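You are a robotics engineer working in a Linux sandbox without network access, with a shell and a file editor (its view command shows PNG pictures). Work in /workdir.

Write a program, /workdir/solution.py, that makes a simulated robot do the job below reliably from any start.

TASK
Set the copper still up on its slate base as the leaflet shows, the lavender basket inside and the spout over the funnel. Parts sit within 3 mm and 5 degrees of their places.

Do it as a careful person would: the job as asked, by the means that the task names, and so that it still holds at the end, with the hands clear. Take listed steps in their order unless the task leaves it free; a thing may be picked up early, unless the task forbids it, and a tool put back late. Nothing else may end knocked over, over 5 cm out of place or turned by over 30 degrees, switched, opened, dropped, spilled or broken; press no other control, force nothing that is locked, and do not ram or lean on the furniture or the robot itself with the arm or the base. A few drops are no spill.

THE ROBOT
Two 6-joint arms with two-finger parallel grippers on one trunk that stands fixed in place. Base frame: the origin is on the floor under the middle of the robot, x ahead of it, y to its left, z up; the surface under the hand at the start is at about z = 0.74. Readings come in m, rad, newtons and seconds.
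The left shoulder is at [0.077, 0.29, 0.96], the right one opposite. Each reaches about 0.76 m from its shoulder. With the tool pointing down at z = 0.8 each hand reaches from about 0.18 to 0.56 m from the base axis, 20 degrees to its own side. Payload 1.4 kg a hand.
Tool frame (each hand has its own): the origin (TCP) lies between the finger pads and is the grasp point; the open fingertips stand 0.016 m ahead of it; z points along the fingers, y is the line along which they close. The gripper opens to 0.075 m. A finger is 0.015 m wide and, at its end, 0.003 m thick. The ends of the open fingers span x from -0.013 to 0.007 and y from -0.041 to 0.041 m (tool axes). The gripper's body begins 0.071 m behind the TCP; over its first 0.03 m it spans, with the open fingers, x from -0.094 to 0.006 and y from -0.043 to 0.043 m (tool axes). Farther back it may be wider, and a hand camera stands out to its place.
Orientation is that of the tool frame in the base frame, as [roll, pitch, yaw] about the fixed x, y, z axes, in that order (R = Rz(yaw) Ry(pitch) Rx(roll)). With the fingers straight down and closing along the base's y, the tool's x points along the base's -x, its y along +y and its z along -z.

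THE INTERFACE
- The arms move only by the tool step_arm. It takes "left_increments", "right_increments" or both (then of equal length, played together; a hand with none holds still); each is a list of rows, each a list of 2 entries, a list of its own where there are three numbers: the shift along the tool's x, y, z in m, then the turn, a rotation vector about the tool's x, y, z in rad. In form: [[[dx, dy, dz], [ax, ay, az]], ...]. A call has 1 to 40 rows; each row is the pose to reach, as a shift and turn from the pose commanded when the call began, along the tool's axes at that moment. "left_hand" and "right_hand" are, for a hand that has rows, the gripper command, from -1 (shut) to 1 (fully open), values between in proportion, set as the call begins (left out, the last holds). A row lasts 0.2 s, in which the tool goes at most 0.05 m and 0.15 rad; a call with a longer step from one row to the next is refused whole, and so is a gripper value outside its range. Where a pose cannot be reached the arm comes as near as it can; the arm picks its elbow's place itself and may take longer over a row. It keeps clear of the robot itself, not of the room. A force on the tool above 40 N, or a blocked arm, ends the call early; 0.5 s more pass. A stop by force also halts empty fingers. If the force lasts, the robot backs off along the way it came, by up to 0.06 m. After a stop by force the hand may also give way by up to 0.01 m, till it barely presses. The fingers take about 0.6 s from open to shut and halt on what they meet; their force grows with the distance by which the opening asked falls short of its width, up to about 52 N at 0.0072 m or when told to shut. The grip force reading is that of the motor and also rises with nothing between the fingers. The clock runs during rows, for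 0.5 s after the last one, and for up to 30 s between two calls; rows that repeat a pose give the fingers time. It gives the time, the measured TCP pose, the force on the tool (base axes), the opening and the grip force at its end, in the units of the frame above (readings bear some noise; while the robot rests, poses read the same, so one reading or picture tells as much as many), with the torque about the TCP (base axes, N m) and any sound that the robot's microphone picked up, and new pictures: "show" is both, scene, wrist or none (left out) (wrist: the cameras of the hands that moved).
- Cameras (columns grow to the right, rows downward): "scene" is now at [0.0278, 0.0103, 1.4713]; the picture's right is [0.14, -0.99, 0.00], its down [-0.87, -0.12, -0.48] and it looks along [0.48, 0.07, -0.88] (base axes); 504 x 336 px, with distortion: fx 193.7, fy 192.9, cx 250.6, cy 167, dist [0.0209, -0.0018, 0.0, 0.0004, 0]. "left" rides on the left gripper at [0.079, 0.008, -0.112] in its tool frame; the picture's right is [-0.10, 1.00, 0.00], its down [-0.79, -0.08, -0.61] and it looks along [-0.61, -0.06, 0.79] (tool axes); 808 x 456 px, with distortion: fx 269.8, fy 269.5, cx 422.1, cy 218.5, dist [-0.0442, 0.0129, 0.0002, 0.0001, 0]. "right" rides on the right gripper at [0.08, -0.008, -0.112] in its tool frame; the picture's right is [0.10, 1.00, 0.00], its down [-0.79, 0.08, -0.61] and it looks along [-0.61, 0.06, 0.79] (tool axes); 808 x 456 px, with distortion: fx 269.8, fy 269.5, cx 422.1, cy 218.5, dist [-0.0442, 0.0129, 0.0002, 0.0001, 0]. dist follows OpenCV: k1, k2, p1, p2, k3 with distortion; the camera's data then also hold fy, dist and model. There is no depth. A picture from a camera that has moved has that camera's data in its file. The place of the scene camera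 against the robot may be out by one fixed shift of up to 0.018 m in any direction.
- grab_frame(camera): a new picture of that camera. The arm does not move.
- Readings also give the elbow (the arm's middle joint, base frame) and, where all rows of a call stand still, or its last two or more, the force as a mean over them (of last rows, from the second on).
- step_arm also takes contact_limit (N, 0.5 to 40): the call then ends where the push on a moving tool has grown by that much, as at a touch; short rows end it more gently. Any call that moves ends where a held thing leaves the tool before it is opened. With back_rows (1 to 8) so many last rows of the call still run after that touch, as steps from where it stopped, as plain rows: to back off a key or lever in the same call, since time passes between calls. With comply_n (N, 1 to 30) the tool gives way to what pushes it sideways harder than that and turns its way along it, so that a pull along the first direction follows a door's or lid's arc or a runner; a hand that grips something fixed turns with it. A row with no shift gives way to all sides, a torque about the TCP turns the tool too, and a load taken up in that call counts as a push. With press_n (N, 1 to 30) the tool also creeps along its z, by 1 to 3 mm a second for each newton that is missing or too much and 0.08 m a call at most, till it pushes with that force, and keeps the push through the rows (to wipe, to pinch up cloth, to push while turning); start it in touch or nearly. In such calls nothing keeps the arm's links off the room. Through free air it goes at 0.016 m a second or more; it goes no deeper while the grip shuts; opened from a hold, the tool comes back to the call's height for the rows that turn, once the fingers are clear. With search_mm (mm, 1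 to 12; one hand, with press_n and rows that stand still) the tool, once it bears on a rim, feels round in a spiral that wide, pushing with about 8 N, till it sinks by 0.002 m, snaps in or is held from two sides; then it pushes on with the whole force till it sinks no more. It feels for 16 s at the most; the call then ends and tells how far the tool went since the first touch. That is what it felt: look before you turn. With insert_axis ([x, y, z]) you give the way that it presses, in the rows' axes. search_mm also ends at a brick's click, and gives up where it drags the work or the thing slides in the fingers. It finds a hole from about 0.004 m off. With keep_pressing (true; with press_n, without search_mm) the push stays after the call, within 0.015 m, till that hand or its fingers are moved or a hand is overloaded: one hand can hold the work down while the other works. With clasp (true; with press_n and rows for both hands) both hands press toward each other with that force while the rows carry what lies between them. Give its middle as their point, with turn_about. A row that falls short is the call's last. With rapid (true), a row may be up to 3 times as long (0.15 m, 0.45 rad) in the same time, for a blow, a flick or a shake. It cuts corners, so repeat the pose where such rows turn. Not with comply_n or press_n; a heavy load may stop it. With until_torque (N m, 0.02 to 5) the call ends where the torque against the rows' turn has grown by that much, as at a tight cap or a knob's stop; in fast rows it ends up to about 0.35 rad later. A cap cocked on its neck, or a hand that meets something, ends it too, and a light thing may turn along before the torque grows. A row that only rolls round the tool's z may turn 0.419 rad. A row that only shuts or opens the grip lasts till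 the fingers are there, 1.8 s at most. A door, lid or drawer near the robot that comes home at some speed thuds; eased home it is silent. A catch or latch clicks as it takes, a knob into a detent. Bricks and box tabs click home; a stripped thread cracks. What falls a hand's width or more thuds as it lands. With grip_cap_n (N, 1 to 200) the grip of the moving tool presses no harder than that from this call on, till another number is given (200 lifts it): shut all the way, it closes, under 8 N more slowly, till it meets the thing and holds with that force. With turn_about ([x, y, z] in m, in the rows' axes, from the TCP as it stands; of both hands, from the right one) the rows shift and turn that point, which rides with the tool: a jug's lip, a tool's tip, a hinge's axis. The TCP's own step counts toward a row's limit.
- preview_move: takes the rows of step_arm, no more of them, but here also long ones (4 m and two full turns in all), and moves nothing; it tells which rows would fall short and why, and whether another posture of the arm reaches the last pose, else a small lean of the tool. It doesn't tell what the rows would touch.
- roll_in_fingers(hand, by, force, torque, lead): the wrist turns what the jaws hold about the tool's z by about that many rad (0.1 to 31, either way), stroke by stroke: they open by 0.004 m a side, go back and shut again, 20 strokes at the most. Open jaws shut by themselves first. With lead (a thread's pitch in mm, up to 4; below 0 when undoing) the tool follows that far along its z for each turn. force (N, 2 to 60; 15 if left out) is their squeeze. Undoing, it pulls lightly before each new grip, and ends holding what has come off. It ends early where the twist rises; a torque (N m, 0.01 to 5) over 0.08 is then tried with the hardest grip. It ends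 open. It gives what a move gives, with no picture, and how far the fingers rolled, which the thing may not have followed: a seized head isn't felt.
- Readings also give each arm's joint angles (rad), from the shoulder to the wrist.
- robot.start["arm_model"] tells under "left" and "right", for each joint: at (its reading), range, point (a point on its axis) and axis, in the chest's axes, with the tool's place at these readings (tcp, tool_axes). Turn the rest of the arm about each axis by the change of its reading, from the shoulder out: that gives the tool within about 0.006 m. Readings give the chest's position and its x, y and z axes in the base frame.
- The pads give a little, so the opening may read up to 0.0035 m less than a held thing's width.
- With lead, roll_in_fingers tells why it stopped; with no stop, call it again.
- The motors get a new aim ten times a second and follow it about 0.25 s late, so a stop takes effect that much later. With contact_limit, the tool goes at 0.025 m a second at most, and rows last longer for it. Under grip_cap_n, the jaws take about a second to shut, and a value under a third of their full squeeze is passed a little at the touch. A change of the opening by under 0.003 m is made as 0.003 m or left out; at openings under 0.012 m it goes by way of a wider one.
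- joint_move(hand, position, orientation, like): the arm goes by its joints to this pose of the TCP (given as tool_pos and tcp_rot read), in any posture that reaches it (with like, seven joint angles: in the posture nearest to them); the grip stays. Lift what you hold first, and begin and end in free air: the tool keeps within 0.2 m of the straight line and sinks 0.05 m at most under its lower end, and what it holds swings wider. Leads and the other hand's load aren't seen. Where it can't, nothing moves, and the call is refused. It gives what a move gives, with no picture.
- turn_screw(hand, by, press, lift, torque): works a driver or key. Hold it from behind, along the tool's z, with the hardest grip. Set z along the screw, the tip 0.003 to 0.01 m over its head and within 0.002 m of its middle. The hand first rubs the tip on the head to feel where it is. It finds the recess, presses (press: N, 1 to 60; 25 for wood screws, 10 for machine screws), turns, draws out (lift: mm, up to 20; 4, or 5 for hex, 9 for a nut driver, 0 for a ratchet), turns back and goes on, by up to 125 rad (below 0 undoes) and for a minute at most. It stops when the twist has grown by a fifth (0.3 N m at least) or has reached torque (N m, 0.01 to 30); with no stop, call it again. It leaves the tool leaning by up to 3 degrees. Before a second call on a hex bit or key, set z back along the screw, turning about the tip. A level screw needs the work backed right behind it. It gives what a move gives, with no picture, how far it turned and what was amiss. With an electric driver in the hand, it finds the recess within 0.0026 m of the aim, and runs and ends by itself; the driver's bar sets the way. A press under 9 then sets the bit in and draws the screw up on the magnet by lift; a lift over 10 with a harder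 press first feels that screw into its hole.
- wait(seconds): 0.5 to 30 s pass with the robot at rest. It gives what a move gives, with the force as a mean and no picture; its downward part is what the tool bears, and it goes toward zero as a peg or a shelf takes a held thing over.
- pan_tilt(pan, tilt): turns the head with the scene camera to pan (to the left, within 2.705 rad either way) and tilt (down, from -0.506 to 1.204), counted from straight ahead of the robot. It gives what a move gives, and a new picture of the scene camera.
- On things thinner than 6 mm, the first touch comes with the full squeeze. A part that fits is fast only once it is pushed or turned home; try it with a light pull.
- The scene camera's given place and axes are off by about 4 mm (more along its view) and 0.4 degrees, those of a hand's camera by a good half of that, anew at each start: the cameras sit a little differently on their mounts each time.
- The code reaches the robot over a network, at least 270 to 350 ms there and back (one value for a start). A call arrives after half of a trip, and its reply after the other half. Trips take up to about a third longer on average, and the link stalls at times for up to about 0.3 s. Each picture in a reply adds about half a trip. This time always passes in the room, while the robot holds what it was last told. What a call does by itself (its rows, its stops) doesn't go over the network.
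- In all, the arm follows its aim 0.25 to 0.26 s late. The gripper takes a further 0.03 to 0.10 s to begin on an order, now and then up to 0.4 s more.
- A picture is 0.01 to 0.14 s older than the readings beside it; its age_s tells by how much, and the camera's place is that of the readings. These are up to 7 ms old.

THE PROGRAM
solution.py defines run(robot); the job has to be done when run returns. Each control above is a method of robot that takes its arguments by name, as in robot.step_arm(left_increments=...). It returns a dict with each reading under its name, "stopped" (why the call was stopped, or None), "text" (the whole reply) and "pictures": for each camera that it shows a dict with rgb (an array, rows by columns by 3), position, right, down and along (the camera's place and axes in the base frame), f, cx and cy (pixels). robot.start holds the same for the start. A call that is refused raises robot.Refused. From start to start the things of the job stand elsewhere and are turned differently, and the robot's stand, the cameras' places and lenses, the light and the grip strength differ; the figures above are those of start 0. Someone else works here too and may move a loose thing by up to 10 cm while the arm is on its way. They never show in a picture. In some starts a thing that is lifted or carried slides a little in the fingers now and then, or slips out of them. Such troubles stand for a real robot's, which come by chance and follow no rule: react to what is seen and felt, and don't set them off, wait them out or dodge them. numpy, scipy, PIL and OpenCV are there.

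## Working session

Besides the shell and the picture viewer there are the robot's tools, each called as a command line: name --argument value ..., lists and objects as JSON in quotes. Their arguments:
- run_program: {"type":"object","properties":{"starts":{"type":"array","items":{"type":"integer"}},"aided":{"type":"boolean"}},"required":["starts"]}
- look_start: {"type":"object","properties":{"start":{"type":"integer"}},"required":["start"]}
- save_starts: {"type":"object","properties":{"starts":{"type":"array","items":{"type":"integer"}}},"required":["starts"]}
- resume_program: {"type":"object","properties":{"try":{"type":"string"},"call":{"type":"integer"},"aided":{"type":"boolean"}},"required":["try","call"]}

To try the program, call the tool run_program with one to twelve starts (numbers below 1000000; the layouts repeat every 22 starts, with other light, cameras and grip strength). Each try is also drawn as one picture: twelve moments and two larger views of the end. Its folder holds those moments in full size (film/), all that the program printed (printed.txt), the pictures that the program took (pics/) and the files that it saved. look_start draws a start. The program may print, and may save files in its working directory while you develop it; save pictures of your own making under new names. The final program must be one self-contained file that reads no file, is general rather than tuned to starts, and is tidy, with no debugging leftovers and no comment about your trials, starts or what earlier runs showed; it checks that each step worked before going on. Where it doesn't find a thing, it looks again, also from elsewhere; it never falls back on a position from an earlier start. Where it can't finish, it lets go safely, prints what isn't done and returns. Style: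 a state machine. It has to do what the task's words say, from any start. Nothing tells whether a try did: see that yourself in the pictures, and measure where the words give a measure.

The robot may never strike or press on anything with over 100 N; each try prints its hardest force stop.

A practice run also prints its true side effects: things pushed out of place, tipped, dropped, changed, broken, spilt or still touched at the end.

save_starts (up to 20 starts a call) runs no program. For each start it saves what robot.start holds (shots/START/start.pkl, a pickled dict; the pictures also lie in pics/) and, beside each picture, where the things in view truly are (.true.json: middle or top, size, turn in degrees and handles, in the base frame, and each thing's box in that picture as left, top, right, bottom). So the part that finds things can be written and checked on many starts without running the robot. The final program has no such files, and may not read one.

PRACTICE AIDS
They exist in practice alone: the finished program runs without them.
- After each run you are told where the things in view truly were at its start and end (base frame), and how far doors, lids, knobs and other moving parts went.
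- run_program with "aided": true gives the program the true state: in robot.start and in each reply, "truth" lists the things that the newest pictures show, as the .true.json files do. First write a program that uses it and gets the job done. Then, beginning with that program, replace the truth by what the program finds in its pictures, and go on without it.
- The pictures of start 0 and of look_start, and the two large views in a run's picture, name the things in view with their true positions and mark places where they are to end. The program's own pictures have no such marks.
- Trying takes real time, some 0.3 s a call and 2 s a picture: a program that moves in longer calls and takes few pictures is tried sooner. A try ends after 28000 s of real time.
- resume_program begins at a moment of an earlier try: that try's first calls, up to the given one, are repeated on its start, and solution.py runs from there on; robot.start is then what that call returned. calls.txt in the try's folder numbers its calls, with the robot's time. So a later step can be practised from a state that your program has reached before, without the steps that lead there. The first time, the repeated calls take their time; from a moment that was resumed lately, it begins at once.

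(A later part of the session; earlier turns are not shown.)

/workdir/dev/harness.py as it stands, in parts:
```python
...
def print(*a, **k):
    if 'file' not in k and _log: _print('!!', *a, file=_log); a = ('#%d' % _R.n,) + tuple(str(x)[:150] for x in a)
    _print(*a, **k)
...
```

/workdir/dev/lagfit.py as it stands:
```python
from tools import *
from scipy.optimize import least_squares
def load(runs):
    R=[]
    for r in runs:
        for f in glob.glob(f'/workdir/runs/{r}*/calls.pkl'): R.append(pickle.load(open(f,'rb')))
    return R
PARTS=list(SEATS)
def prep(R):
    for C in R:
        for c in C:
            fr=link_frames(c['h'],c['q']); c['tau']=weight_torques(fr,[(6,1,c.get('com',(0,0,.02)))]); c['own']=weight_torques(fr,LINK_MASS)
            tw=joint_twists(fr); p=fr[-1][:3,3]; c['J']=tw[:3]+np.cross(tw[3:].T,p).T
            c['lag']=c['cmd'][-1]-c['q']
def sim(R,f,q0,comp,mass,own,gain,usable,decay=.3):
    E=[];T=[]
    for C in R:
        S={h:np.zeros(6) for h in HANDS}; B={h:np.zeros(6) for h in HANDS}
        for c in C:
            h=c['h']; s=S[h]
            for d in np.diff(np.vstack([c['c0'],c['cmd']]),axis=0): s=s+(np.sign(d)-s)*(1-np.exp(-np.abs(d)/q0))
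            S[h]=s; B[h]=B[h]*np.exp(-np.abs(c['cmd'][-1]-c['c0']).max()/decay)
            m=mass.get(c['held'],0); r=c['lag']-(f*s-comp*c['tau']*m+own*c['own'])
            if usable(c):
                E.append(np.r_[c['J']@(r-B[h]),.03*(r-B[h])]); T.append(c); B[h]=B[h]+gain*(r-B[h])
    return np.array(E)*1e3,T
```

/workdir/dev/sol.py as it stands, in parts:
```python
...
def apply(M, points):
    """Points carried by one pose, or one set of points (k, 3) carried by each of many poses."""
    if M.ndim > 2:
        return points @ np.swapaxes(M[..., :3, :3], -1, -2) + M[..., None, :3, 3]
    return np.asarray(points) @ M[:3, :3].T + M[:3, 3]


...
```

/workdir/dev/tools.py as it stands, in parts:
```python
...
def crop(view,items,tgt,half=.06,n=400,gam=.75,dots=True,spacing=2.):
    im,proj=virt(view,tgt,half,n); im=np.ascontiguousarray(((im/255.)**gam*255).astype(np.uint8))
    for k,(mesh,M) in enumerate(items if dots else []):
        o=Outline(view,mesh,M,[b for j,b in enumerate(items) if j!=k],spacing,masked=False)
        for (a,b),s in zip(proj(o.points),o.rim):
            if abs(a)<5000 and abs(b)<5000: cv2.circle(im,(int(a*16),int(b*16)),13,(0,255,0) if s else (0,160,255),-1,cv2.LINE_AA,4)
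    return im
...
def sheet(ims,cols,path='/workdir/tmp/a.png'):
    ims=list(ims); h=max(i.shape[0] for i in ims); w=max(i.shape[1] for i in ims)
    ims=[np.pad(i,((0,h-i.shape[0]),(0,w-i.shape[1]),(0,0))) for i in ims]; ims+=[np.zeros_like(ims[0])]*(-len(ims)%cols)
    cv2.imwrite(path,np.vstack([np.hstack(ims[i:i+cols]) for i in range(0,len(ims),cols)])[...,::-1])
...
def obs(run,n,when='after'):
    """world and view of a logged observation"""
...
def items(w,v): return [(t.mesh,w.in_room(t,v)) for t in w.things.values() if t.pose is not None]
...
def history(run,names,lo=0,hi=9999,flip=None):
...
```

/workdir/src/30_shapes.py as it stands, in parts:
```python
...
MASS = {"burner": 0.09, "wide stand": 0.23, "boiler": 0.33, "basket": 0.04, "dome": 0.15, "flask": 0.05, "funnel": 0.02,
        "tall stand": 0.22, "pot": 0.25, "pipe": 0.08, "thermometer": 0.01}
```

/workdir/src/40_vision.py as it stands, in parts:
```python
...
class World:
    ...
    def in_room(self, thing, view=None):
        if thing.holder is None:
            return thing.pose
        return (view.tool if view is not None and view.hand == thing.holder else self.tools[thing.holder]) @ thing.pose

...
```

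```bash
cd /workdir && cat > tmp/t1.py <<'E'
from tools import *
np.set_printoptions(precision=1,suppress=True,linewidth=250)
history('011',None,0,232); history('011',None,276,340)
ims=[]
for n,k in ((82,'dome'),(131,'flask'),(135,'flask'),(141,'flask'),(185,'funnel'),(201,'funnel'),(238,'tall stand'),(264,'pot')):
    w,v=obs('011',n); t=w.things[k]
    ims.append(crop(v,items(w,v),apply(w.in_room(t,v),t.mesh.centre),t.mesh.radius*1.1+.005,380,spacing=3))
sheet(ims,4)
E
./py tmp/t1.py | cut -c1-100
```

```text
21 l  | burne true [-236.  -73.   22.] yaw 30 tilt 0 err [-1.4  0.2  0.3]
22 l  | burne true [-236.  -73.   22.] yaw 30 tilt 0 err [-1.5  0.3  0.2]
27 l  | burne* true [-92.   1.  61.] yaw 17 tilt 0 err [-0.9  0.1  0.4]
36 l  | burne true [-92.   1.  40.] yaw 17 tilt 0 err [-0.6 -0.5  1.7]
37 l  | wide  true [-376.  -86.   30.] yaw -86 tilt 0 err [-0.6 -0.1  0.2] 0.3
38 l  | wide  true [-376.  -86.   30.] yaw -86 tilt 0 err [-0.5  0.2  0.4] 0.3
44 l  | wide * true [-89.   2.  70.] yaw -100 tilt 2 err [ 0.9 -0.3  0.7] 8.2
51 l  | wide  true [-92.   0.  48.] yaw -98 tilt 0 err [ 0. -0. -0.] 8.8
52 l  | boile true [-409.   80.   38.] yaw 19 tilt 0 err [-0.7  0.2  1.1]
53 l  | boile true [-409.   80.   38.] yaw 19 tilt 0 err [-0.7  0.1  1.2]
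57 l  | boile* true [-94.   1. 128.] yaw -28 tilt 0 err [-0.2 -0.4  0.6]
66 l  | boile true [-92.   1. 108.] yaw -28 tilt 0 err [ 0.3 -0.6  1.4]
68 r  | baske true [-25. 116.  29.] yaw 79 tilt 0 err [0.8 0.6 1.3]
69 r  | baske true [-25. 116.  29.] yaw 79 tilt 0 err [0.8 0.5 1.3]
73 r  | baske* true [-91.   0. 186.] yaw 84 tilt 1 err [-0.2  0.1  0.4]
79 r  | baske true [-92.   2. 142.] yaw 84 tilt 0 err [-0.2 -0.2  1.5]
81 l  | dome true [-228.  100.   41.] yaw -167 tilt 0 err [-0.8  0.3  0.7]
82 l  | dome true [-146.  139.   41.] yaw -164 tilt 0 err [-83.  -38.8   0.8]
87 l  | dome true [-146.  139.   41.] yaw -164 tilt 0 err [-2.   1.1  1. ]
88 l  | dome true [-146.  139.   41.] yaw -164 tilt 0 err [-1.9  1.1  0.9]
94 l  | dome* true [-89.   2. 207.] yaw -172 tilt 1 err [-2.2 -0.8  1.2]
100 l  | dome true [-91.   2. 173.] yaw -173 tilt 0 err [-0.2 -0.1  1. ]
103 l  | dome true [-91.   2. 173.] yaw -173 tilt 0 err [ 0.2 -0.2  0.9]
104 l  | dome true [-91.   2. 173.] yaw -173 tilt 0 err [ 0.2 -0.3  1.2]
108 l  | dome* true [-92.  -1. 204.] yaw -173 tilt 1 err [-0.8 -0.6  0.7]
115 l  | dome true [-92.   1. 173.] yaw -173 tilt 0 err [-0.5 -0.4  1.5]
117 r  | flask true [339. -19.  28.] yaw 178 tilt 0 err [ 2.1 -0.5  1. ]
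118 r  | flask true [339. -19.  28.] yaw 178 tilt 0 err [ 2.1 -0.4  1. ]
124 r  | flask* true [118.  -1.  65.] yaw -157 tilt 0 err [1.4 0.2 1.2]
131 r  | flask true [118.   0.  46.] yaw -157 tilt 0 err [3.9 1.  1.4]
134 r  | flask true [118.   0.  46.] yaw -157 tilt 0 err [3.8 0.9 1.7]
135 r  | flask true [118.   0.  46.] yaw -157 tilt 0 err [3.8 1.2 1.7]
141 r  | flask* true [119.  -1.  66.] yaw -156 tilt 1 err [2.6 3.  0.7]
148 r  | flask* true [115.  -3.  65.] yaw -156 tilt 1 err [3.2 2.9 1.1]
157 r  | flask true [118.   0.  46.] yaw -156 tilt 0 err [3.2 2.9 2.9]
160 r  | flask true [118.   0.  46.] yaw -156 tilt 0 err [3.4 2.7 2.6]
161 r  | flask true [118.   0.  46.] yaw -156 tilt 0 err [ 0.6 -0.2  1.5]
165 r  | flask* true [118.   0.  65.] yaw -156 tilt 0 err [ 0.6 -0.1  1.3]
172 r  | flask true [119.   0.  46.] yaw -156 tilt 0 err [-0.2  0.3  1.7]
173 r  | funne true [293. 155.  17.] yaw 5 tilt 0 err [0.5 0.1 0.7]
174 r  | funne true [293. 155.  17.] yaw 5 tilt 0 err [0.4 0.  0.8]
178 r  | funne* true [121.   1. 106.] yaw 25 tilt 0 err [-0.4  0.   0.9]
185 r  | funne true [119.   2.  77.] yaw 25 tilt 0 err [1.  0.4 0.5]
188 r  | funne true [119.   2.  77.] yaw 25 tilt 0 err [ 0.3  0.1 -0. ]
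189 r  | funne true [119.   2.  77.] yaw 25 tilt 0 err [0.4 0.  0.1]
194 r  | funne* true [120.   0. 107.] yaw 25 tilt 3 err [-0.3  0.2  0.1]
201 r  | funne true [119.  -1.  77.] yaw 26 tilt 0 err [ 3.6  2.3 -1. ]
204 r  | funne true [119.  -1.  77.] yaw 26 tilt 0 err [-0.6  0.5  0.7]
205 r  | funne true [119.  -1.  77.] yaw 26 tilt 0 err [-0.5  0.7  0.8]
209 r  | funne* true [118.  -1. 105.] yaw 27 tilt 0 err [0.4 0.5 0.6]
217 r  | funne true [120.   1.  77.] yaw 27 tilt 0 err [-0.4 -0.3  1.2]
220 r  | funne true [120.   1.  77.] yaw 27 tilt 0 err [-0.6 -0.3  1.4]
221 r  | funne true [120.   1.  77.] yaw 27 tilt 0 err [-0.5 -0.3  1. ]
225 r  | funne* true [120.   0. 106.] yaw 27 tilt 0 err [-0.7  0.5  1. ]
232 r  | funne true [119.   0.  77.] yaw 28 tilt 0 err [ 0.5  0.8 -0. ]
276 r  | pipe true [220.  80.  46.] yaw -90 tilt 0 err [-0.1  0.   0.4] 0.0
277 r  | pipe true [220.  80.  46.] yaw -90 tilt 0 err [ 0.  -0.1  0.6] 0.0
281 r  | pipe* true [-19.   4. 239.] yaw -1 tilt 0 err [ 1.5 -1.6  1.7] 0.2
288 r  | pipe* true [-23.   1. 240.] yaw 0 tilt 1 err [ 0.9 -1.6  1.9] -0.1
298 r  | pipe true [-23.   2. 216.] yaw 0 tilt 0 err [ 2.3 -1.7  2.9] -0.7
302 l  | pipe true [-23.   2. 216.] yaw 0 tilt 0 err [ 0.6 -1.4  1.3] -0.3
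303 l  | pipe true [-23.   2. 216.] yaw 0 tilt 0 err [ 0.3 -1.5  1.2] -0.3
308 l  | pipe* true [-24.   1. 242.] yaw 0 tilt 1 err [-0.3 -1.5  0.8] 0.2
316 l  | pipe true [-22.   2. 216.] yaw -1 tilt 0 err [-0.6 -1.3  1.2] 0.5
318 r  | therm true [ 135. -151.    9.] yaw -22 tilt 96 err [ 0.3 -0.  -0.8]
319 r  | therm true [ 135. -151.    9.] yaw -22 tilt 96 err [ 0.3 -0.  -0.7]
325 r  | therm* true [-93.   0. 295.] yaw -147 tilt 0 err [ 0.6 -2.4  1.5]
331 r  | therm true [-93.   3. 272.] yaw -146 tilt 0 err [-0.4 -1.4  1.3]
```

View /workdir/tmp/a.png

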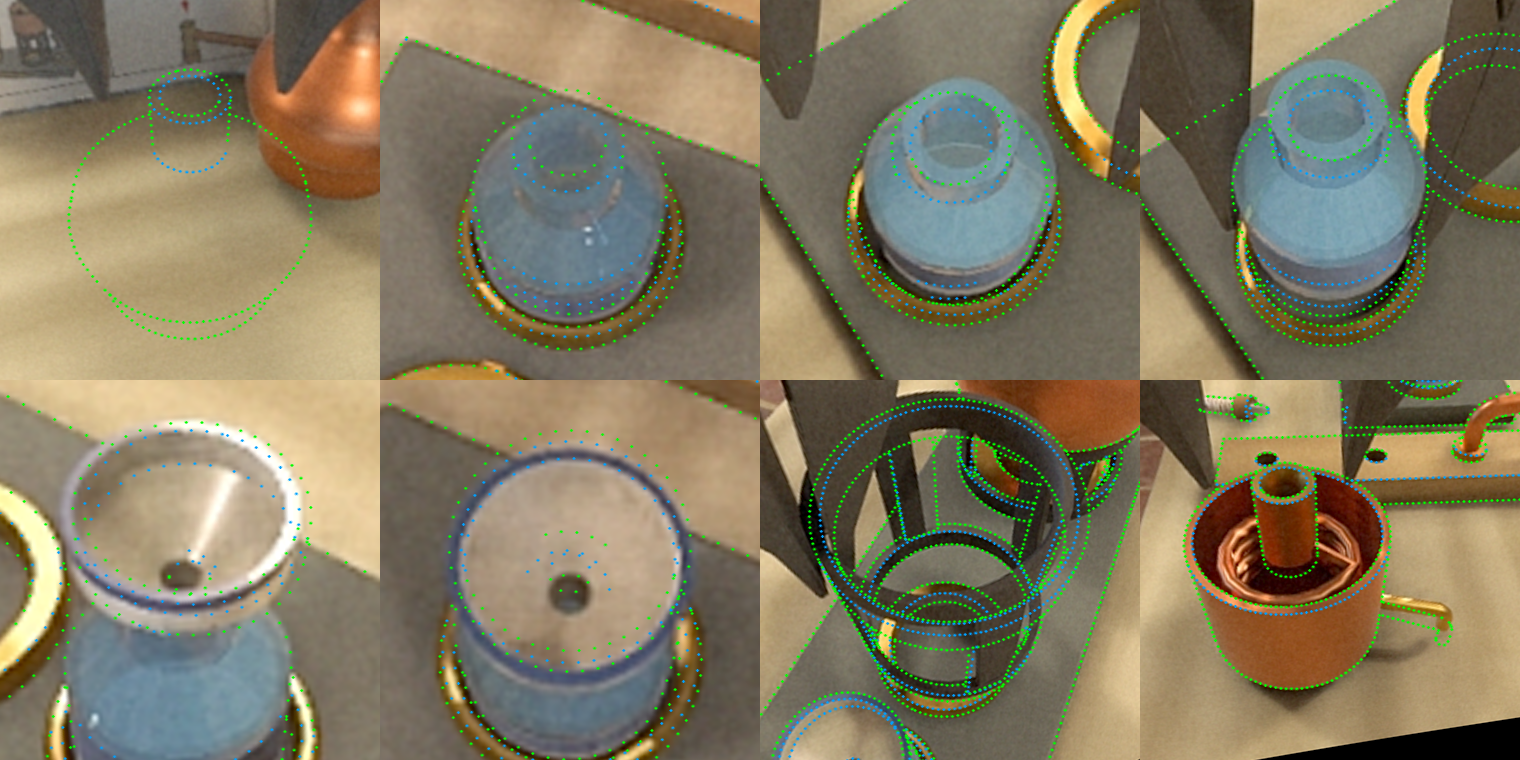

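```bash
cd /workdir && cat src/50_find.py
```

```text
# ---------------------------------------------------------------- finding things

TONES = {  # brightness, redness and blueness against the table: their means and spreads
    "copper": ((-0.7, 0.46, -0.32), (0.7, 0.15, 0.27)), "brass": ((-0.65, 0.19, -0.6), (0.7, 0.11, 0.24)),
    "iron": ((-1.4, 0, 0.1), (0.42, 0.12, 0.17)), "slate": ((-0.52, -0.1, 0.16), (0.28, 0.055, 0.075)),
    "glass": ((-0.42, -0.29, 0.42), (0.35, 0.14, 0.15)), "lavender": ((-0.5, 0.13, 0.66), (0.4, 0.09, 0.18)),
    "white": ((-0.25, -0.03, 0.14), (0.6, 0.06, 0.065)), "navy": ((-0.6, -0.07, 0.3), (0.5, 0.09, 0.12)),
    "oak": ((-0.3, 0.13, -0.17), (0.45, 0.055, 0.075)), "paper": ((-0.5, -0.1, 0.2), (0.5, 0.08, 0.09)),
    "table": ((-0.15, 0.01, 0.0), (0.45, 0.05, 0.055))}
TONED_LIKE = {"steel": "white", "cork": "oak"}
FIXTURES = ("base", "block")
ROUND = ("burner", "boiler", "basket", "dome", "flask", "funnel", "thermometer")
LARGE = ("block", "boiler", "pot", "dome", "wide stand", "tall stand", "burner", "basket", "flask")
SMALL = ("pipe", "thermometer", "funnel")
TABLE_AREA = ((0.1, -0.58), (0.88, 0.74))


def likeness(tones, stuff):
    mean, spread = np.float32(TONES[TONED_LIKE.get(stuff, stuff)])
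    return np.exp(-0.5 * np.square((tones - mean) / spread) @ np.ones(3, np.float32))


def lying(mesh, R, height=TABLE_Z):
    """The mesh turned by R, its centre over the origin and its lowest point at a height."""
    return pose(R, (*-(R @ mesh.centre)[:2], height - (mesh.corners @ R[2]).min()))


@functools.cache
def resting_rolls(name):
    """The rolls about its x axis at which a thing can rest on the table, the likeliest first."""
    if name in FIXTURES:
        return [0.0]
    if name == "pipe":
        return [91 * DEG, -91 * DEG]
    mesh, rolls = MESHES[name], np.arange(-180, 180) * DEG
    height = -((mesh.corners - mesh.mass_centre)[:, 1:] @ (np.sin(rolls), np.cos(rolls))).min(0)
    stable = rolls[(height == ndimage.minimum_filter1d(height, 11, mode="wrap")) & ((rolls >= 0) | (rolls == -np.pi))]
    stable = list(stable) + [-roll for roll in stable if name == "pot" and roll > 0]
    return sorted(stable, key=abs)[name == "thermometer":]


def likely_rolls(name):
    """The resting rolls, and those of the pipe when it leans on something."""
    return resting_rolls(name) + [roll * DEG for roll in (0, 60, -60, 30, -30) if name == "pipe"]


def levelled(name, M):
    """The same pose; a round part that leans is spun so that its x axis is level."""
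    if name in ROUND and np.hypot(*M[2, :2]) > 0.05:
        return M @ pose(rot_z(heading(M[2, :2]) - np.pi / 2))
    return M


class Volume:
    """For each stuff and each point of a grid over the table: the share of the views that show it there."""

    CELL, LEVEL, LEVELS = 4 * MM, 9 * MM, 11

    def __init__(self, views, area=TABLE_AREA):
        (x0, y0), (x1, y1) = area
        self.origin = np.array([x0, y0, TABLE_Z + 3 * MM])
        self.shape = (self.LEVELS, int((x1 - x0) / self.CELL), int((y1 - y0) / self.CELL))
        level, row, column = np.indices(self.shape).reshape(3, -1)
        points = np.float32(self.origin + np.column_stack([row * self.CELL, column * self.CELL, level * self.LEVEL]))
        shares, total = np.zeros((len(TONES), len(points)), np.float32), np.full(len(points), 0.3, np.float32)
        for view in views:
            uv, seen = view.sees(points)
            seen = np.flatnonzero(seen)
            weight = np.minimum(0.3 ** 2 / np.square(points[seen] - np.float32(view.eye)).sum(1), 1)
            tones = sample(view.tones, uv[seen])
            total[seen] += weight
            for share, stuff in zip(shares, TONES):
                share[seen] += weight * likeness(tones, stuff)
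        self.shares = dict(zip(TONES, (shares / total).reshape((-1,) + self.shape)))
        self.places = points[:self.shape[1] * self.shape[2], :2]
        self.bare, self.paper = self.shares["table"][0].copy(), self.shares["paper"][0].copy()
        self.on_table = np.ones(self.shape[1:], bool)
        self.barred = ~self.on_table

    def table_edges(self):
        """The x of the table's near edge and the y of its right edge."""
        bare, (xs, ys) = self.bare, self.places.T.reshape((2,) + self.shape[1:])
        xs, ys = xs[:, 0], ys[0]
        near = xs[np.argmax(np.percentile(bare[:, (ys > -0.15) & (ys < 0.5)], 70, axis=1) > 0.5)]
        along = np.percentile(bare[(xs > near + 0.01) & (xs < near + 0.45)], 80, axis=0)
        step = ndimage.gaussian_filter1d(along, 1.5, order=1) * (ndimage.minimum_filter1d(along, 9) < 0.55)
        beyond = np.maximum.accumulate(ndimage.uniform_filter1d(along, 7)) < 0.65
        return near, ys[np.argmax(step * ndimage.maximum_filter1d(beyond, 9))]

    def keep_to_table(self, near, right):
        self.on_table = (self.places > (near - 15 * MM, right - 15 * MM)).all(1).reshape(self.shape[1:])

    def footprint(self, mesh, M, margin=8 * MM):
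        near = np.flatnonzero(np.linalg.norm(self.places - apply(M, mesh.centre)[:2], axis=1) < mesh.radius)
        free = np.ones(self.shape[1:], bool)
        free.ravel()[near] = np.isnan(mesh.tops(M, self.places[near])[0])
        return (ndimage.distance_transform_edt(free) * self.CELL <= margin) & ~free.all()

    def bar(self, cells):
        """Takes cells of the floor out of the search."""
        self.barred |= cells
        for stuff, share in self.shares.items():
            share[:, cells] = 0.5 * (stuff == "table")

    def large_things(self, world):
        """The cells under large things other than the known ones."""
        covered = (self.bare < 0.25) & self.on_table
        for thing in world.things.values():
            if thing.pose is not None:
                covered &= ~self.footprint(thing.mesh, thing.pose, (20 if thing.name in SMALL else 8) * MM)
        return ndimage.binary_opening(covered, np.ones((15, 15)))

    def clutter(self, covered):
        """The heights of large things that are no parts: sheets at the back lean away, the rest are low."""
        labels, rows = ndimage.label(covered)[0], np.arange(self.shape[1])[:, None]
        behind = covered & np.isin(labels, labels[-12:])
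        front = ndimage.median_filter(np.where(behind.any(0), behind.argmax(0), len(rows)), 45)
        paper = (self.paper * ((rows >= front) & (rows < front + 15))).sum(0) / 15
        front = np.where(ndimage.grey_closing(paper, 25) > 0.2, front, len(rows))
        depth = np.maximum(rows + 1 - ndimage.minimum_filter1d(front, 3), 0) * self.CELL
        return np.maximum(np.minimum(1.9 * depth, 0.28), 0.085 * (covered & ~behind))

    def probes(self, mesh, M):
        """Points in a thing's faces and on the table beside it, each with a stuff to look for and a weight."""
        random = np.random.default_rng(0)
        shown = mesh.area * np.clip(mesh.normal @ M[2, :3] + 0.8, 0, 1)
        face = random.choice(len(shown), 1500, p=shown / shown.sum())
        mix = random.dirichlet(np.ones(4) / 2, len(face))
        points = apply(M, np.einsum("nk,nkd->nd", mix, mesh.quads[face]) - 1.5 * MM * mesh.normal[face])
        stuff = np.array([TONED_LIKE.get(s, s) for s in mesh.stuff[face]])
        usable = (points[:, 2] < self.origin[2] + self.LEVELS * self.LEVEL) & np.isin(stuff, list(TONES))
        kinds, counts = np.unique(stuff[usable], return_counts=True)
        bearing = random.uniform(0, 2 * np.pi, len(points))
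        beside = (points[:, :2] + 16 * MM * np.column_stack([np.cos(bearing), np.sin(bearing)]))[usable]
        beside = beside[np.isnan(mesh.tops(M, beside)[0]) & (cKDTree(points[:, :2]).query(beside)[0] > 7 * MM)]
        probes = []
        for kind, weight in zip(kinds, counts ** 0.7 / (counts ** 0.7).sum()):
            inner = points[usable & (stuff == kind)][:int(80 * weight) + 3]
            outer = random.permutation(beside)[:int(40 * weight) + 3]
            for sought, within, without in ((kind, 1.0, -0.6), ("table", -0.5, 0.4)):
                probes += [(p[:2], p[2], sought, within * weight / len(inner)) for p in inner]
                probes += [(p, TABLE_Z, sought, without * weight / len(outer)) for p in outer]
        return probes

    def peaks(self, mesh, M, yaws, count):
        """The places where a thing, resting as M and turned to one of the yaws, best matches the colours."""
        probes = self.probes(mesh, M)
        pad = int(max(np.linalg.norm(probe[0]) for probe in probes) / self.CELL) + 2
        padded = {stuff: np.pad(self.shares[stuff], ((0, 0), (pad, pad), (pad, pad)), "edge")
                  for stuff in {probe[2] for probe in probes}}
        scores = np.repeat(np.float32((self.on_table & ~self.barred) - 1.0)[None], len(yaws), 0)
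        for score, yaw in zip(scores, yaws):
            R = rot_z(yaw)[:2, :2] / self.CELL
            for xy, z, stuff, weight in probes:
                i, j = np.round(R @ xy).astype(int) + pad
                level = min(max(round((z - self.origin[2]) / self.LEVEL), 0), self.LEVELS - 1)
                score += np.float32(weight) * padded[stuff][level, i:i + self.shape[1], j:j + self.shape[2]]
        found = []
        for _ in range(count):
            k, i, j = np.unravel_index(scores.argmax(), scores.shape)
            found.append((scores[k, i, j], pose(rot_z(yaws[k]), (*self.origin[:2] + (i * self.CELL, j * self.CELL), 0)) @ M))
            scores[np.abs(wrap(yaws - yaws[k])) < 35 * DEG, max(i - 4, 0):i + 5, max(j - 4, 0):j + 5] = -1
        return found


def candidates(volume, name, rolls, heights=(TABLE_Z,)):
    """Likely poses of a thing: the best of each way of resting first, then the others."""
    mesh, found = MESHES[name], []
    for roll, height in itertools.product(rolls, heights):
        standing = abs(np.sin(roll)) < 0.01
        span = 1 if standing and name in ROUND + ("pot",) else 90 if standing and "stand" in name else 360
        yaws = np.arange(0, span, 6 if mesh.radius > 0.08 else 15) * DEG
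        peaks = volume.peaks(mesh, lying(mesh, rot_x(roll), height), yaws, 6)
        found += [(score - 0.04 * rank, M) for rank, (score, M) in enumerate(peaks)]
    yield from [M for _, M in sorted(found, key=lambda entry: -entry[0])][:16]


def racked(world, name):
    """The poses in which a small part may stand in the holes of the oak block."""
    block = world.things["block"].pose
    if block is None or name not in SMALL:
        return []
    if name == "pipe":
        return [block @ shift(HOLES[0] * MM - 0.14, 0, 0.045)]
    return [block @ shift(x * MM, 0, 0.006) for x in HOLES]


def best_views(views, mesh, M, count):
    """The views that show most of a thing, and from nearest by."""
    points = apply(M, mesh.corners[::len(mesh.corners) // 40 + 1])
    worth = [view.sees(points)[1].mean() ** 2 / np.linalg.norm(view.eye - points.mean(0)) for view in views]
    return [views[k] for k in np.argsort(worth)[::-1][:count] if worth[k] > 0.1]


def colour_match(world, views, name):
    """How well the pixels just within a thing's rim have the tones of its stuffs."""
    values = []
    for view in views:
        outline = world.outline(view, name)
        tones = sample(view.tones, outline.uv - 1.7 * outline.normal)
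        for stuff in set(outline.stuff) & (set(TONES) | set(TONED_LIKE)):
            values += list(likeness(tones[outline.rim & (outline.stuff == stuff)], stuff))
    return np.mean(values) if values else 0.0


def best_yaw(world, views, name):
    """Turns a nearly round thing about its axis till its legs or its spout lie on edges."""
    thing, merits = world.things[name], []
    poses = [thing.pose @ pose(rot_z(a * DEG)) for a in range(0, 360 if name == "pot" else 90, 4)]
    for M in poses:
        merit = 0.0
        for view in views:
            outline = Outline(view, thing.mesh, M)
            x, y, z = apply(inverse(M), outline.points).T
            outline.only(x > 43 * MM if name == "pot" else (z > 14 * MM) & (z < thing.mesh.corners[:, 2].max() - 14 * MM))
            if len(outline):
                tones = sample(view.tones, outline.uv - 1.5 * outline.normal)
                merit += (1 / (1 + (view.distance_to_edge(outline.uv, outline.normal) / 1.5) ** 2) - 0.4).sum()
                merit += (likeness(tones, outline.stuff[0]) - 0.2).sum()
        merits.append(merit)
    thing.pose = poses[np.argmax(merits)]


def settle(world, name, slack=3 * MM):
    """Sets a thing down at its fitted pose, firmly if it rests on the table in one of its usual ways."""
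    mesh, M = MESHES[name], levelled(name, world.things[name].pose)
    low = apply(M, mesh.corners)[:, 2].min() - TABLE_Z
    for roll in resting_rolls(name):
        if name in FIXTURES or (angle_between(M[2, :3], rot_x(roll)[2]) < 4 * DEG and abs(low) < 3 * MM):
            M = shift(*apply(M, mesh.centre)[:2]) @ lying(mesh, rot_z(heading(M[:3, 0])) @ rot_x(roll))
            tip = (0.1 if abs(np.sin(roll)) < 0.01 else 0.7) * DEG
            return world.put(name, M, [slack, slack, 0.3 * MM, tip, tip, 10 * DEG], about=mesh.centre)
    world.put(name, M, [slack] * 3 + [10 * DEG] * 3, about=mesh.centre)


def locate(world, views, name, poses):
    """Tries poses for a thing against the views, and keeps the best one if it is good enough."""
    mesh, before, best = MESHES[name], world.snapshot(), (0.0, None)
    plays = [view.play.copy() for view in views]
    spread = [5 * MM, 5 * MM, 0.3 * MM, 0.1 * DEG, 0.1 * DEG, 4 * DEG] if name in FIXTURES else \
        [3.5 * MM, 3.5 * MM, 3 * MM, 6 * DEG, 6 * DEG, (4 if mesh.radius > 0.08 else 12) * DEG]
    for tried, M in enumerate(poses):
        chosen = best_views(views, mesh, M, 5)
        if not chosen:
            continue
        world.put(name, M, spread, about=mesh.centre)
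        world.fit(chosen, [name], (3, 2), search=True)
        share, count = world.support(chosen, name)
        merit = share * min(1, count / 40) + 0.5 * colour_match(world, chosen, name)
        if merit > best[0]:
            best = merit, world.things[name].pose
        world.restore(before, views, plays)
        if best[0] > 1.0 and tried >= 2 or best[0] > 1.15:
            break
    if best[0] < 0.8:
        return False
    world.things[name].pose, world.things[name].holder = best[1], None
    chosen = best_views(views, mesh, best[1], 8)
    if name == "pot" or "stand" in name:
        best_yaw(world, chosen[:6], name)
    settle(world, name)
    world.fit(chosen, [name], (3, 2, 1.5))
    return True


def locate_base(world, views):
    """Finds the base in pictures of arms that are not yet calibrated, and calibrates them on it."""
    mesh, before, best = MESHES["base"], world.snapshot(), (0.0, None)
    for M in candidates(Volume(views), "base", [0.0]):
        for M in (M, M @ pose(rot_z(np.pi))):
            world.put("base", M, [10 * MM, 10 * MM, 0.3 * MM, 0.1 * DEG, 0.1 * DEG, 3.5 * DEG])
            chosen = best_views(views, mesh, M, 4)
            merit = sum(align(world, view, ["base"], 0.7) for view in chosen) / 4
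            if merit > best[0]:
                best = merit, world.snapshot(), [view.play.copy() for view in views], chosen
            world.restore(before, views)
        if best[0] > 0.8:
            break
    if best[0] < 0.4:
        return False
    world.restore(best[1], views, best[2])
    left = [view for view in best_views(views, mesh, world.things["base"].pose, len(views)) if view not in best[3]]
    for _ in range(2):
        left = [view for view in left if not align(world, view, ["base"], 0.7)]
    return True


def fit_afresh(world, views):
    """One fit of both arms and all known things to all views, free of the order in which they were found."""
    names = world.known()
    world.covariance = world.first_covariance.copy()
    for name in names:
        settle(world, name, 0.2)
    world.fit(views, names, (3, 2, 2, 1.5), fingers=True, afresh=True)


def align(world, view, names, least):
    """Fits one view to known things. Gives the share of their rims on edges, or 0 and no change below the least."""
    before = world.snapshot()
    world.fit([view], names, search=True)
    shares, counts = np.transpose([world.support([view], name) for name in names])
    share = shares @ counts / max(counts.sum(), 40)
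    if share < least:
        world.restore(before, [view])
    return share if share >= least else 0.0
```

```bash
cd /workdir && awk '/^LOWER/{p=1;printf "\n%s %s: ",$2,$3} /^RELEASE|^RECOVER/{p=0} p&&/miss/{sub(/ *miss /,"");gsub(/  +/," ");sub(/ [0-9.]+deg/,"");printf "%s",$0}' runs/011_start9/log.txt; echo; awk '/^GRASP/{p=1;printf "\n%s %s: ",$2,$3} /^CARRY|^RECOVER/{p=0} p&&/miss/{sub(/ *miss /,"");gsub(/  +/," ");sub(/ [0-9.]+deg/,"");printf "%s",$0} p&&/gap/{g=$NF} /^LIFT/{printf " gap %s lift ",g}' runs/011_start9/log.txt
cat > tmp/t1.py <<'E'
from lagfit import *
R=load(sys.argv[1:]); prep(R)
us=lambda c:c['free'] or (c['state']=='survey')
def un(x): return x[:6]*1e-3,abs(x[6])*1e-3,np.r_[12.5,12.5,x[7],x[8],x[9],x[10]]*1e-3,dict(zip(PARTS,x[14:])),np.r_[0,x[11:14],0,0]*1e-3
x0=np.r_[1.2,4.9,3.2,2.4,1.3,.6,5,12.5,55,50,50,0,0,0,[MASS[k] for k in PARTS]]
E,T=sim(R,*un(x0),.6,us); big=np.array([np.abs(c['cmd'][-1]-c['c0']).max()>.06 for c in T]); print('\nnow big',E[big,:3].std(0),'small',E[~big,:3].std(0))
for gain in (.3,.6,.9):
    r=least_squares(lambda x:sim(R,*un(x),gain,us)[0].ravel(),x0,loss='soft_l1')
    E,T=sim(R,*un(r.x),gain,us)
    print(gain,r.x[:14],r.x[14:],'\n   big',E[big,:3].std(0),'small',E[~big,:3].std(0))
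E
./py tmp/t1.py 011
```

```text
burner #27: [ 0.6 -0.4 0.5][-0.8 0.1 -1.2][-0.6 0.7 -1.7][-0.6 0.6 -0.8][ 0.8 -0.1 3.1][ 0.7 -0.7 5.4]
wide stand: [-0.2 -1.2 0.1][ 0.4 -0.9 1.4][0. 0.1 0.8][0.5 0.4 2.5]
boiler #57: [-0.3 0.4 -1.1][ 0.6 -0.4 1.6][ 0.4 -0.4 1.5][-0.1 0.1 -2.6][-0.2 0.4 -1.4][ 0.4 -0.6 3. ]
basket #73: [-0.1 -0. 0.3][ 0.5 -0.5 0.2][2. 1. 2.1]
dome #94: [-0.1 0. 1.6][0.2 0.3 0.2][ 1.7 -1. 2.7]
dome #108: [ 0.4 -0.2 1.9][0.2 0.2 0.5][ 0. -0.7 3.1][ 0.1 -0.4 6. ]
flask #124: [ 0.5 -0.2 -0.1][-0. 0.3 -0.2][0.7 0. 3.5][0.6 0.4 6.3]
flask #141: [-0.5 0.1 -0.1][-0.1 -0.5 0.6][-0.2 -0.1 10.4][ 0. 0.1 13.3]
flask #148: [0.7 1.2 1.2][-1.3 -0.2 -1.8][-1.2 -0.2 -1.1][-0.4 -0.4 -0.1][ 2.1 -1.2 3.4][ 1.7 -0.7 5.9]
flask #165: [-0.8 -0.2 0.1][-0.3 0. -0.4][ 1. -0.1 3.6][0.9 0.1 6.4]
funnel #178: [ 0.2 -0.4 0.4][-0.1 0. -0.2][1.5 0.8 5. ][1.6 1. 7.8]
funnel #194: [1. 0.9 0.7][-0.3 -0.2 -0.9][ 0.2 -0.4 3.9][ 0.3 -0.3 6.6]
funnel #209: [-1.1 -1. -1.1][-0.4 -0.6 1.4][0.5 0.2 0.4][ 0.9 -0.4 4.4][ 0.9 -0.1 7.2]
funnel #225: [ 0.1 -0.4 0.6][-0.5 -0.5 -0.6][0.5 0.6 4.2][0.9 0.4 7.3]
tall stand: [ 0.5 -0.1 0.1][0.3 0.5 1.4][-1.2 -1.6 -0.8][ 1.1 0.2 -0.4][ 1.1 -0.3 -0.1][-1. -0.1 -1.2][0.3 1.5 4.3][0.4 1.3 7.2]
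pot #256: [-0.6 0.7 -0.2][-0.3 0.5 -0. ][ 0.9 -0.4 2.3]
pot #268: [-0.5 -0.1 -1.2][ 0.2 -0.1 0.2][-0.1 0.6 3.2][1.3 0.7 5.9]
pipe #281: [-0.6 -1.6 -4.3][-0.5 -0.3 0.5][ 0.4 -0.8 5.6][ 0.6 -0.6 8.5]
pipe #288: [ 1.2 -0.3 0.2][-0.4 -0.7 -1.2][-0.3 -0.8 -1.3][-0.4 0.4 -1.6][-0.1 0.3 0.7][ 0.6 -0.7 5.8][ 0.6 -0.5 7.8]
pipe #308: [-0.3 -0.5 -1.9][ 0.2 1. -1.8][ 0.1 -0.2 -0.1][ 0.6 -0.5 3.4][ 0.9 -0.4 6.2]
thermometer #325: [-0.1 -0.8 -2.6][-0. -0.5 -0.1][1.6 0.1 2.8]

burner #22: [-1.5 0.5 -0.2][-0.5 0.5 -1.2] gap 49.0 lift [ 1.6 -0.5 1.1]
wide stand: [-0.9 0.9 0.2][-0.7 -1. -1.7][ 0. -0.7 -0.3] gap 5.0 lift [ 1.5 -0.2 2.3]
boiler #53: [-0.2 0.3 -0.3] gap 57.5 lift [ 0.1 0.7 -0.6]
basket #69: [ 0.7 -0.3 0.1] gap 12.6 lift [-1.1 -1.9 -3.5]
dome #88: [ 1.6 0.3 -0.2][ 1.4 0.8 -0.5][-1.4 -0.2 -1.5] gap 21.7 lift [ 0.1 -0.2 2.8]
dome #104: [-0.3 -0.5 -0.1] gap 22.8 lift [ 0.1 -0.1 0.5]
flask #118: [-1.2 -0.5 -0.9][-1.1 -0.2 -1. ][ 0.1 0.1 -1. ] gap 42.6 lift [ 1.1 -0.3 1. ]
flask #135: [-0.1 1.3 -0.8][-0.5 -0.8 -1.8][ 0. -0.3 -0.1] gap 43.0 lift [-0.1 -0.8 0. ]
flask #161: [ 0.3 -0.7 -0.4] gap 42.4 lift [-0.8 -0.2 -1. ]
funnel #174: [ 0.5 -0.5 0.2] gap 40.2 lift [-0.6 -0.1 -2.3]
funnel #189: [-1.1 -0.5 -0.1][-0. -0.1 -0.5] gap 39.8 lift [ 0.3 -0.4 -0.4]
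funnel #205: [-0. 0.4 -0.3] gap 39.6 lift [ 0.6 0.2 -1.6]
funnel #221: [-0.6 -0.5 -0.8] gap 39.5 lift [ 0.3 0. -0.3]
tall stand: [-0.5 0.4 -0.6] gap 5.5 lift [0.7 0.2 0.7]
pot #251: [ 1.1 -0.4 0.7][ 0.5 -0.3 0.1] gap 23.4 lift [-1.8 -0.9 -3.8]
pot #264: [-0.2 0. -1. ] gap 23.0 lift [ 1.5 -1.4 -0.6]
pipe #277: [-0.3 0.2 -1.1] gap 11.3 lift [-0.2 -0.6 -0.6]
pipe #303: [-0.5 0.9 0.3][-0.1 -0.1 0.5] gap 11.3 lift [-0.6 0.4 -0.9]
thermometer #319: [ 0.4 -2. -0.1][ 0.7 -0.9 0.2][0.7 0. 0.2] gap 10.8 lift [ 0.5 0.5 -1.3]
now big [0.86 0.82 1.16] small [0.54 0.47 0.99]
0.3 [  1.87   5.64   3.25   2.82   2.53   3.46   5.86   7.54  89.12  61.15 -41.39  -0.11  -0.26   0.94] [0.06 0.18 0.35 0.07 0.11 0.05 0.02 0.19 0.26 0.1  0.02] 
   big [0.86 0.79 0.96] small [0.59 0.48 0.94]
0.6 [  1.73   5.68   3.21   2.67   2.28   3.36   6.49   6.37  84.8   56.1  -53.74  -0.12  -0.26   0.6 ] [0.04 0.19 0.36 0.07 0.12 0.04 0.02 0.2  0.28 0.1  0.02] 
   big [0.84 0.78 0.95] small [0.56 0.44 0.95]
0.9 [  1.65   5.71   3.18   2.49   2.16   3.42   6.97   5.99  80.55  52.56 -40.15  -0.14  -0.25   0.31] [0.03 0.19 0.37 0.08 0.12 0.04 0.02 0.19 0.3  0.1  0.02] 
   big [0.84 0.78 0.95] small [0.56 0.47 0.96]
```

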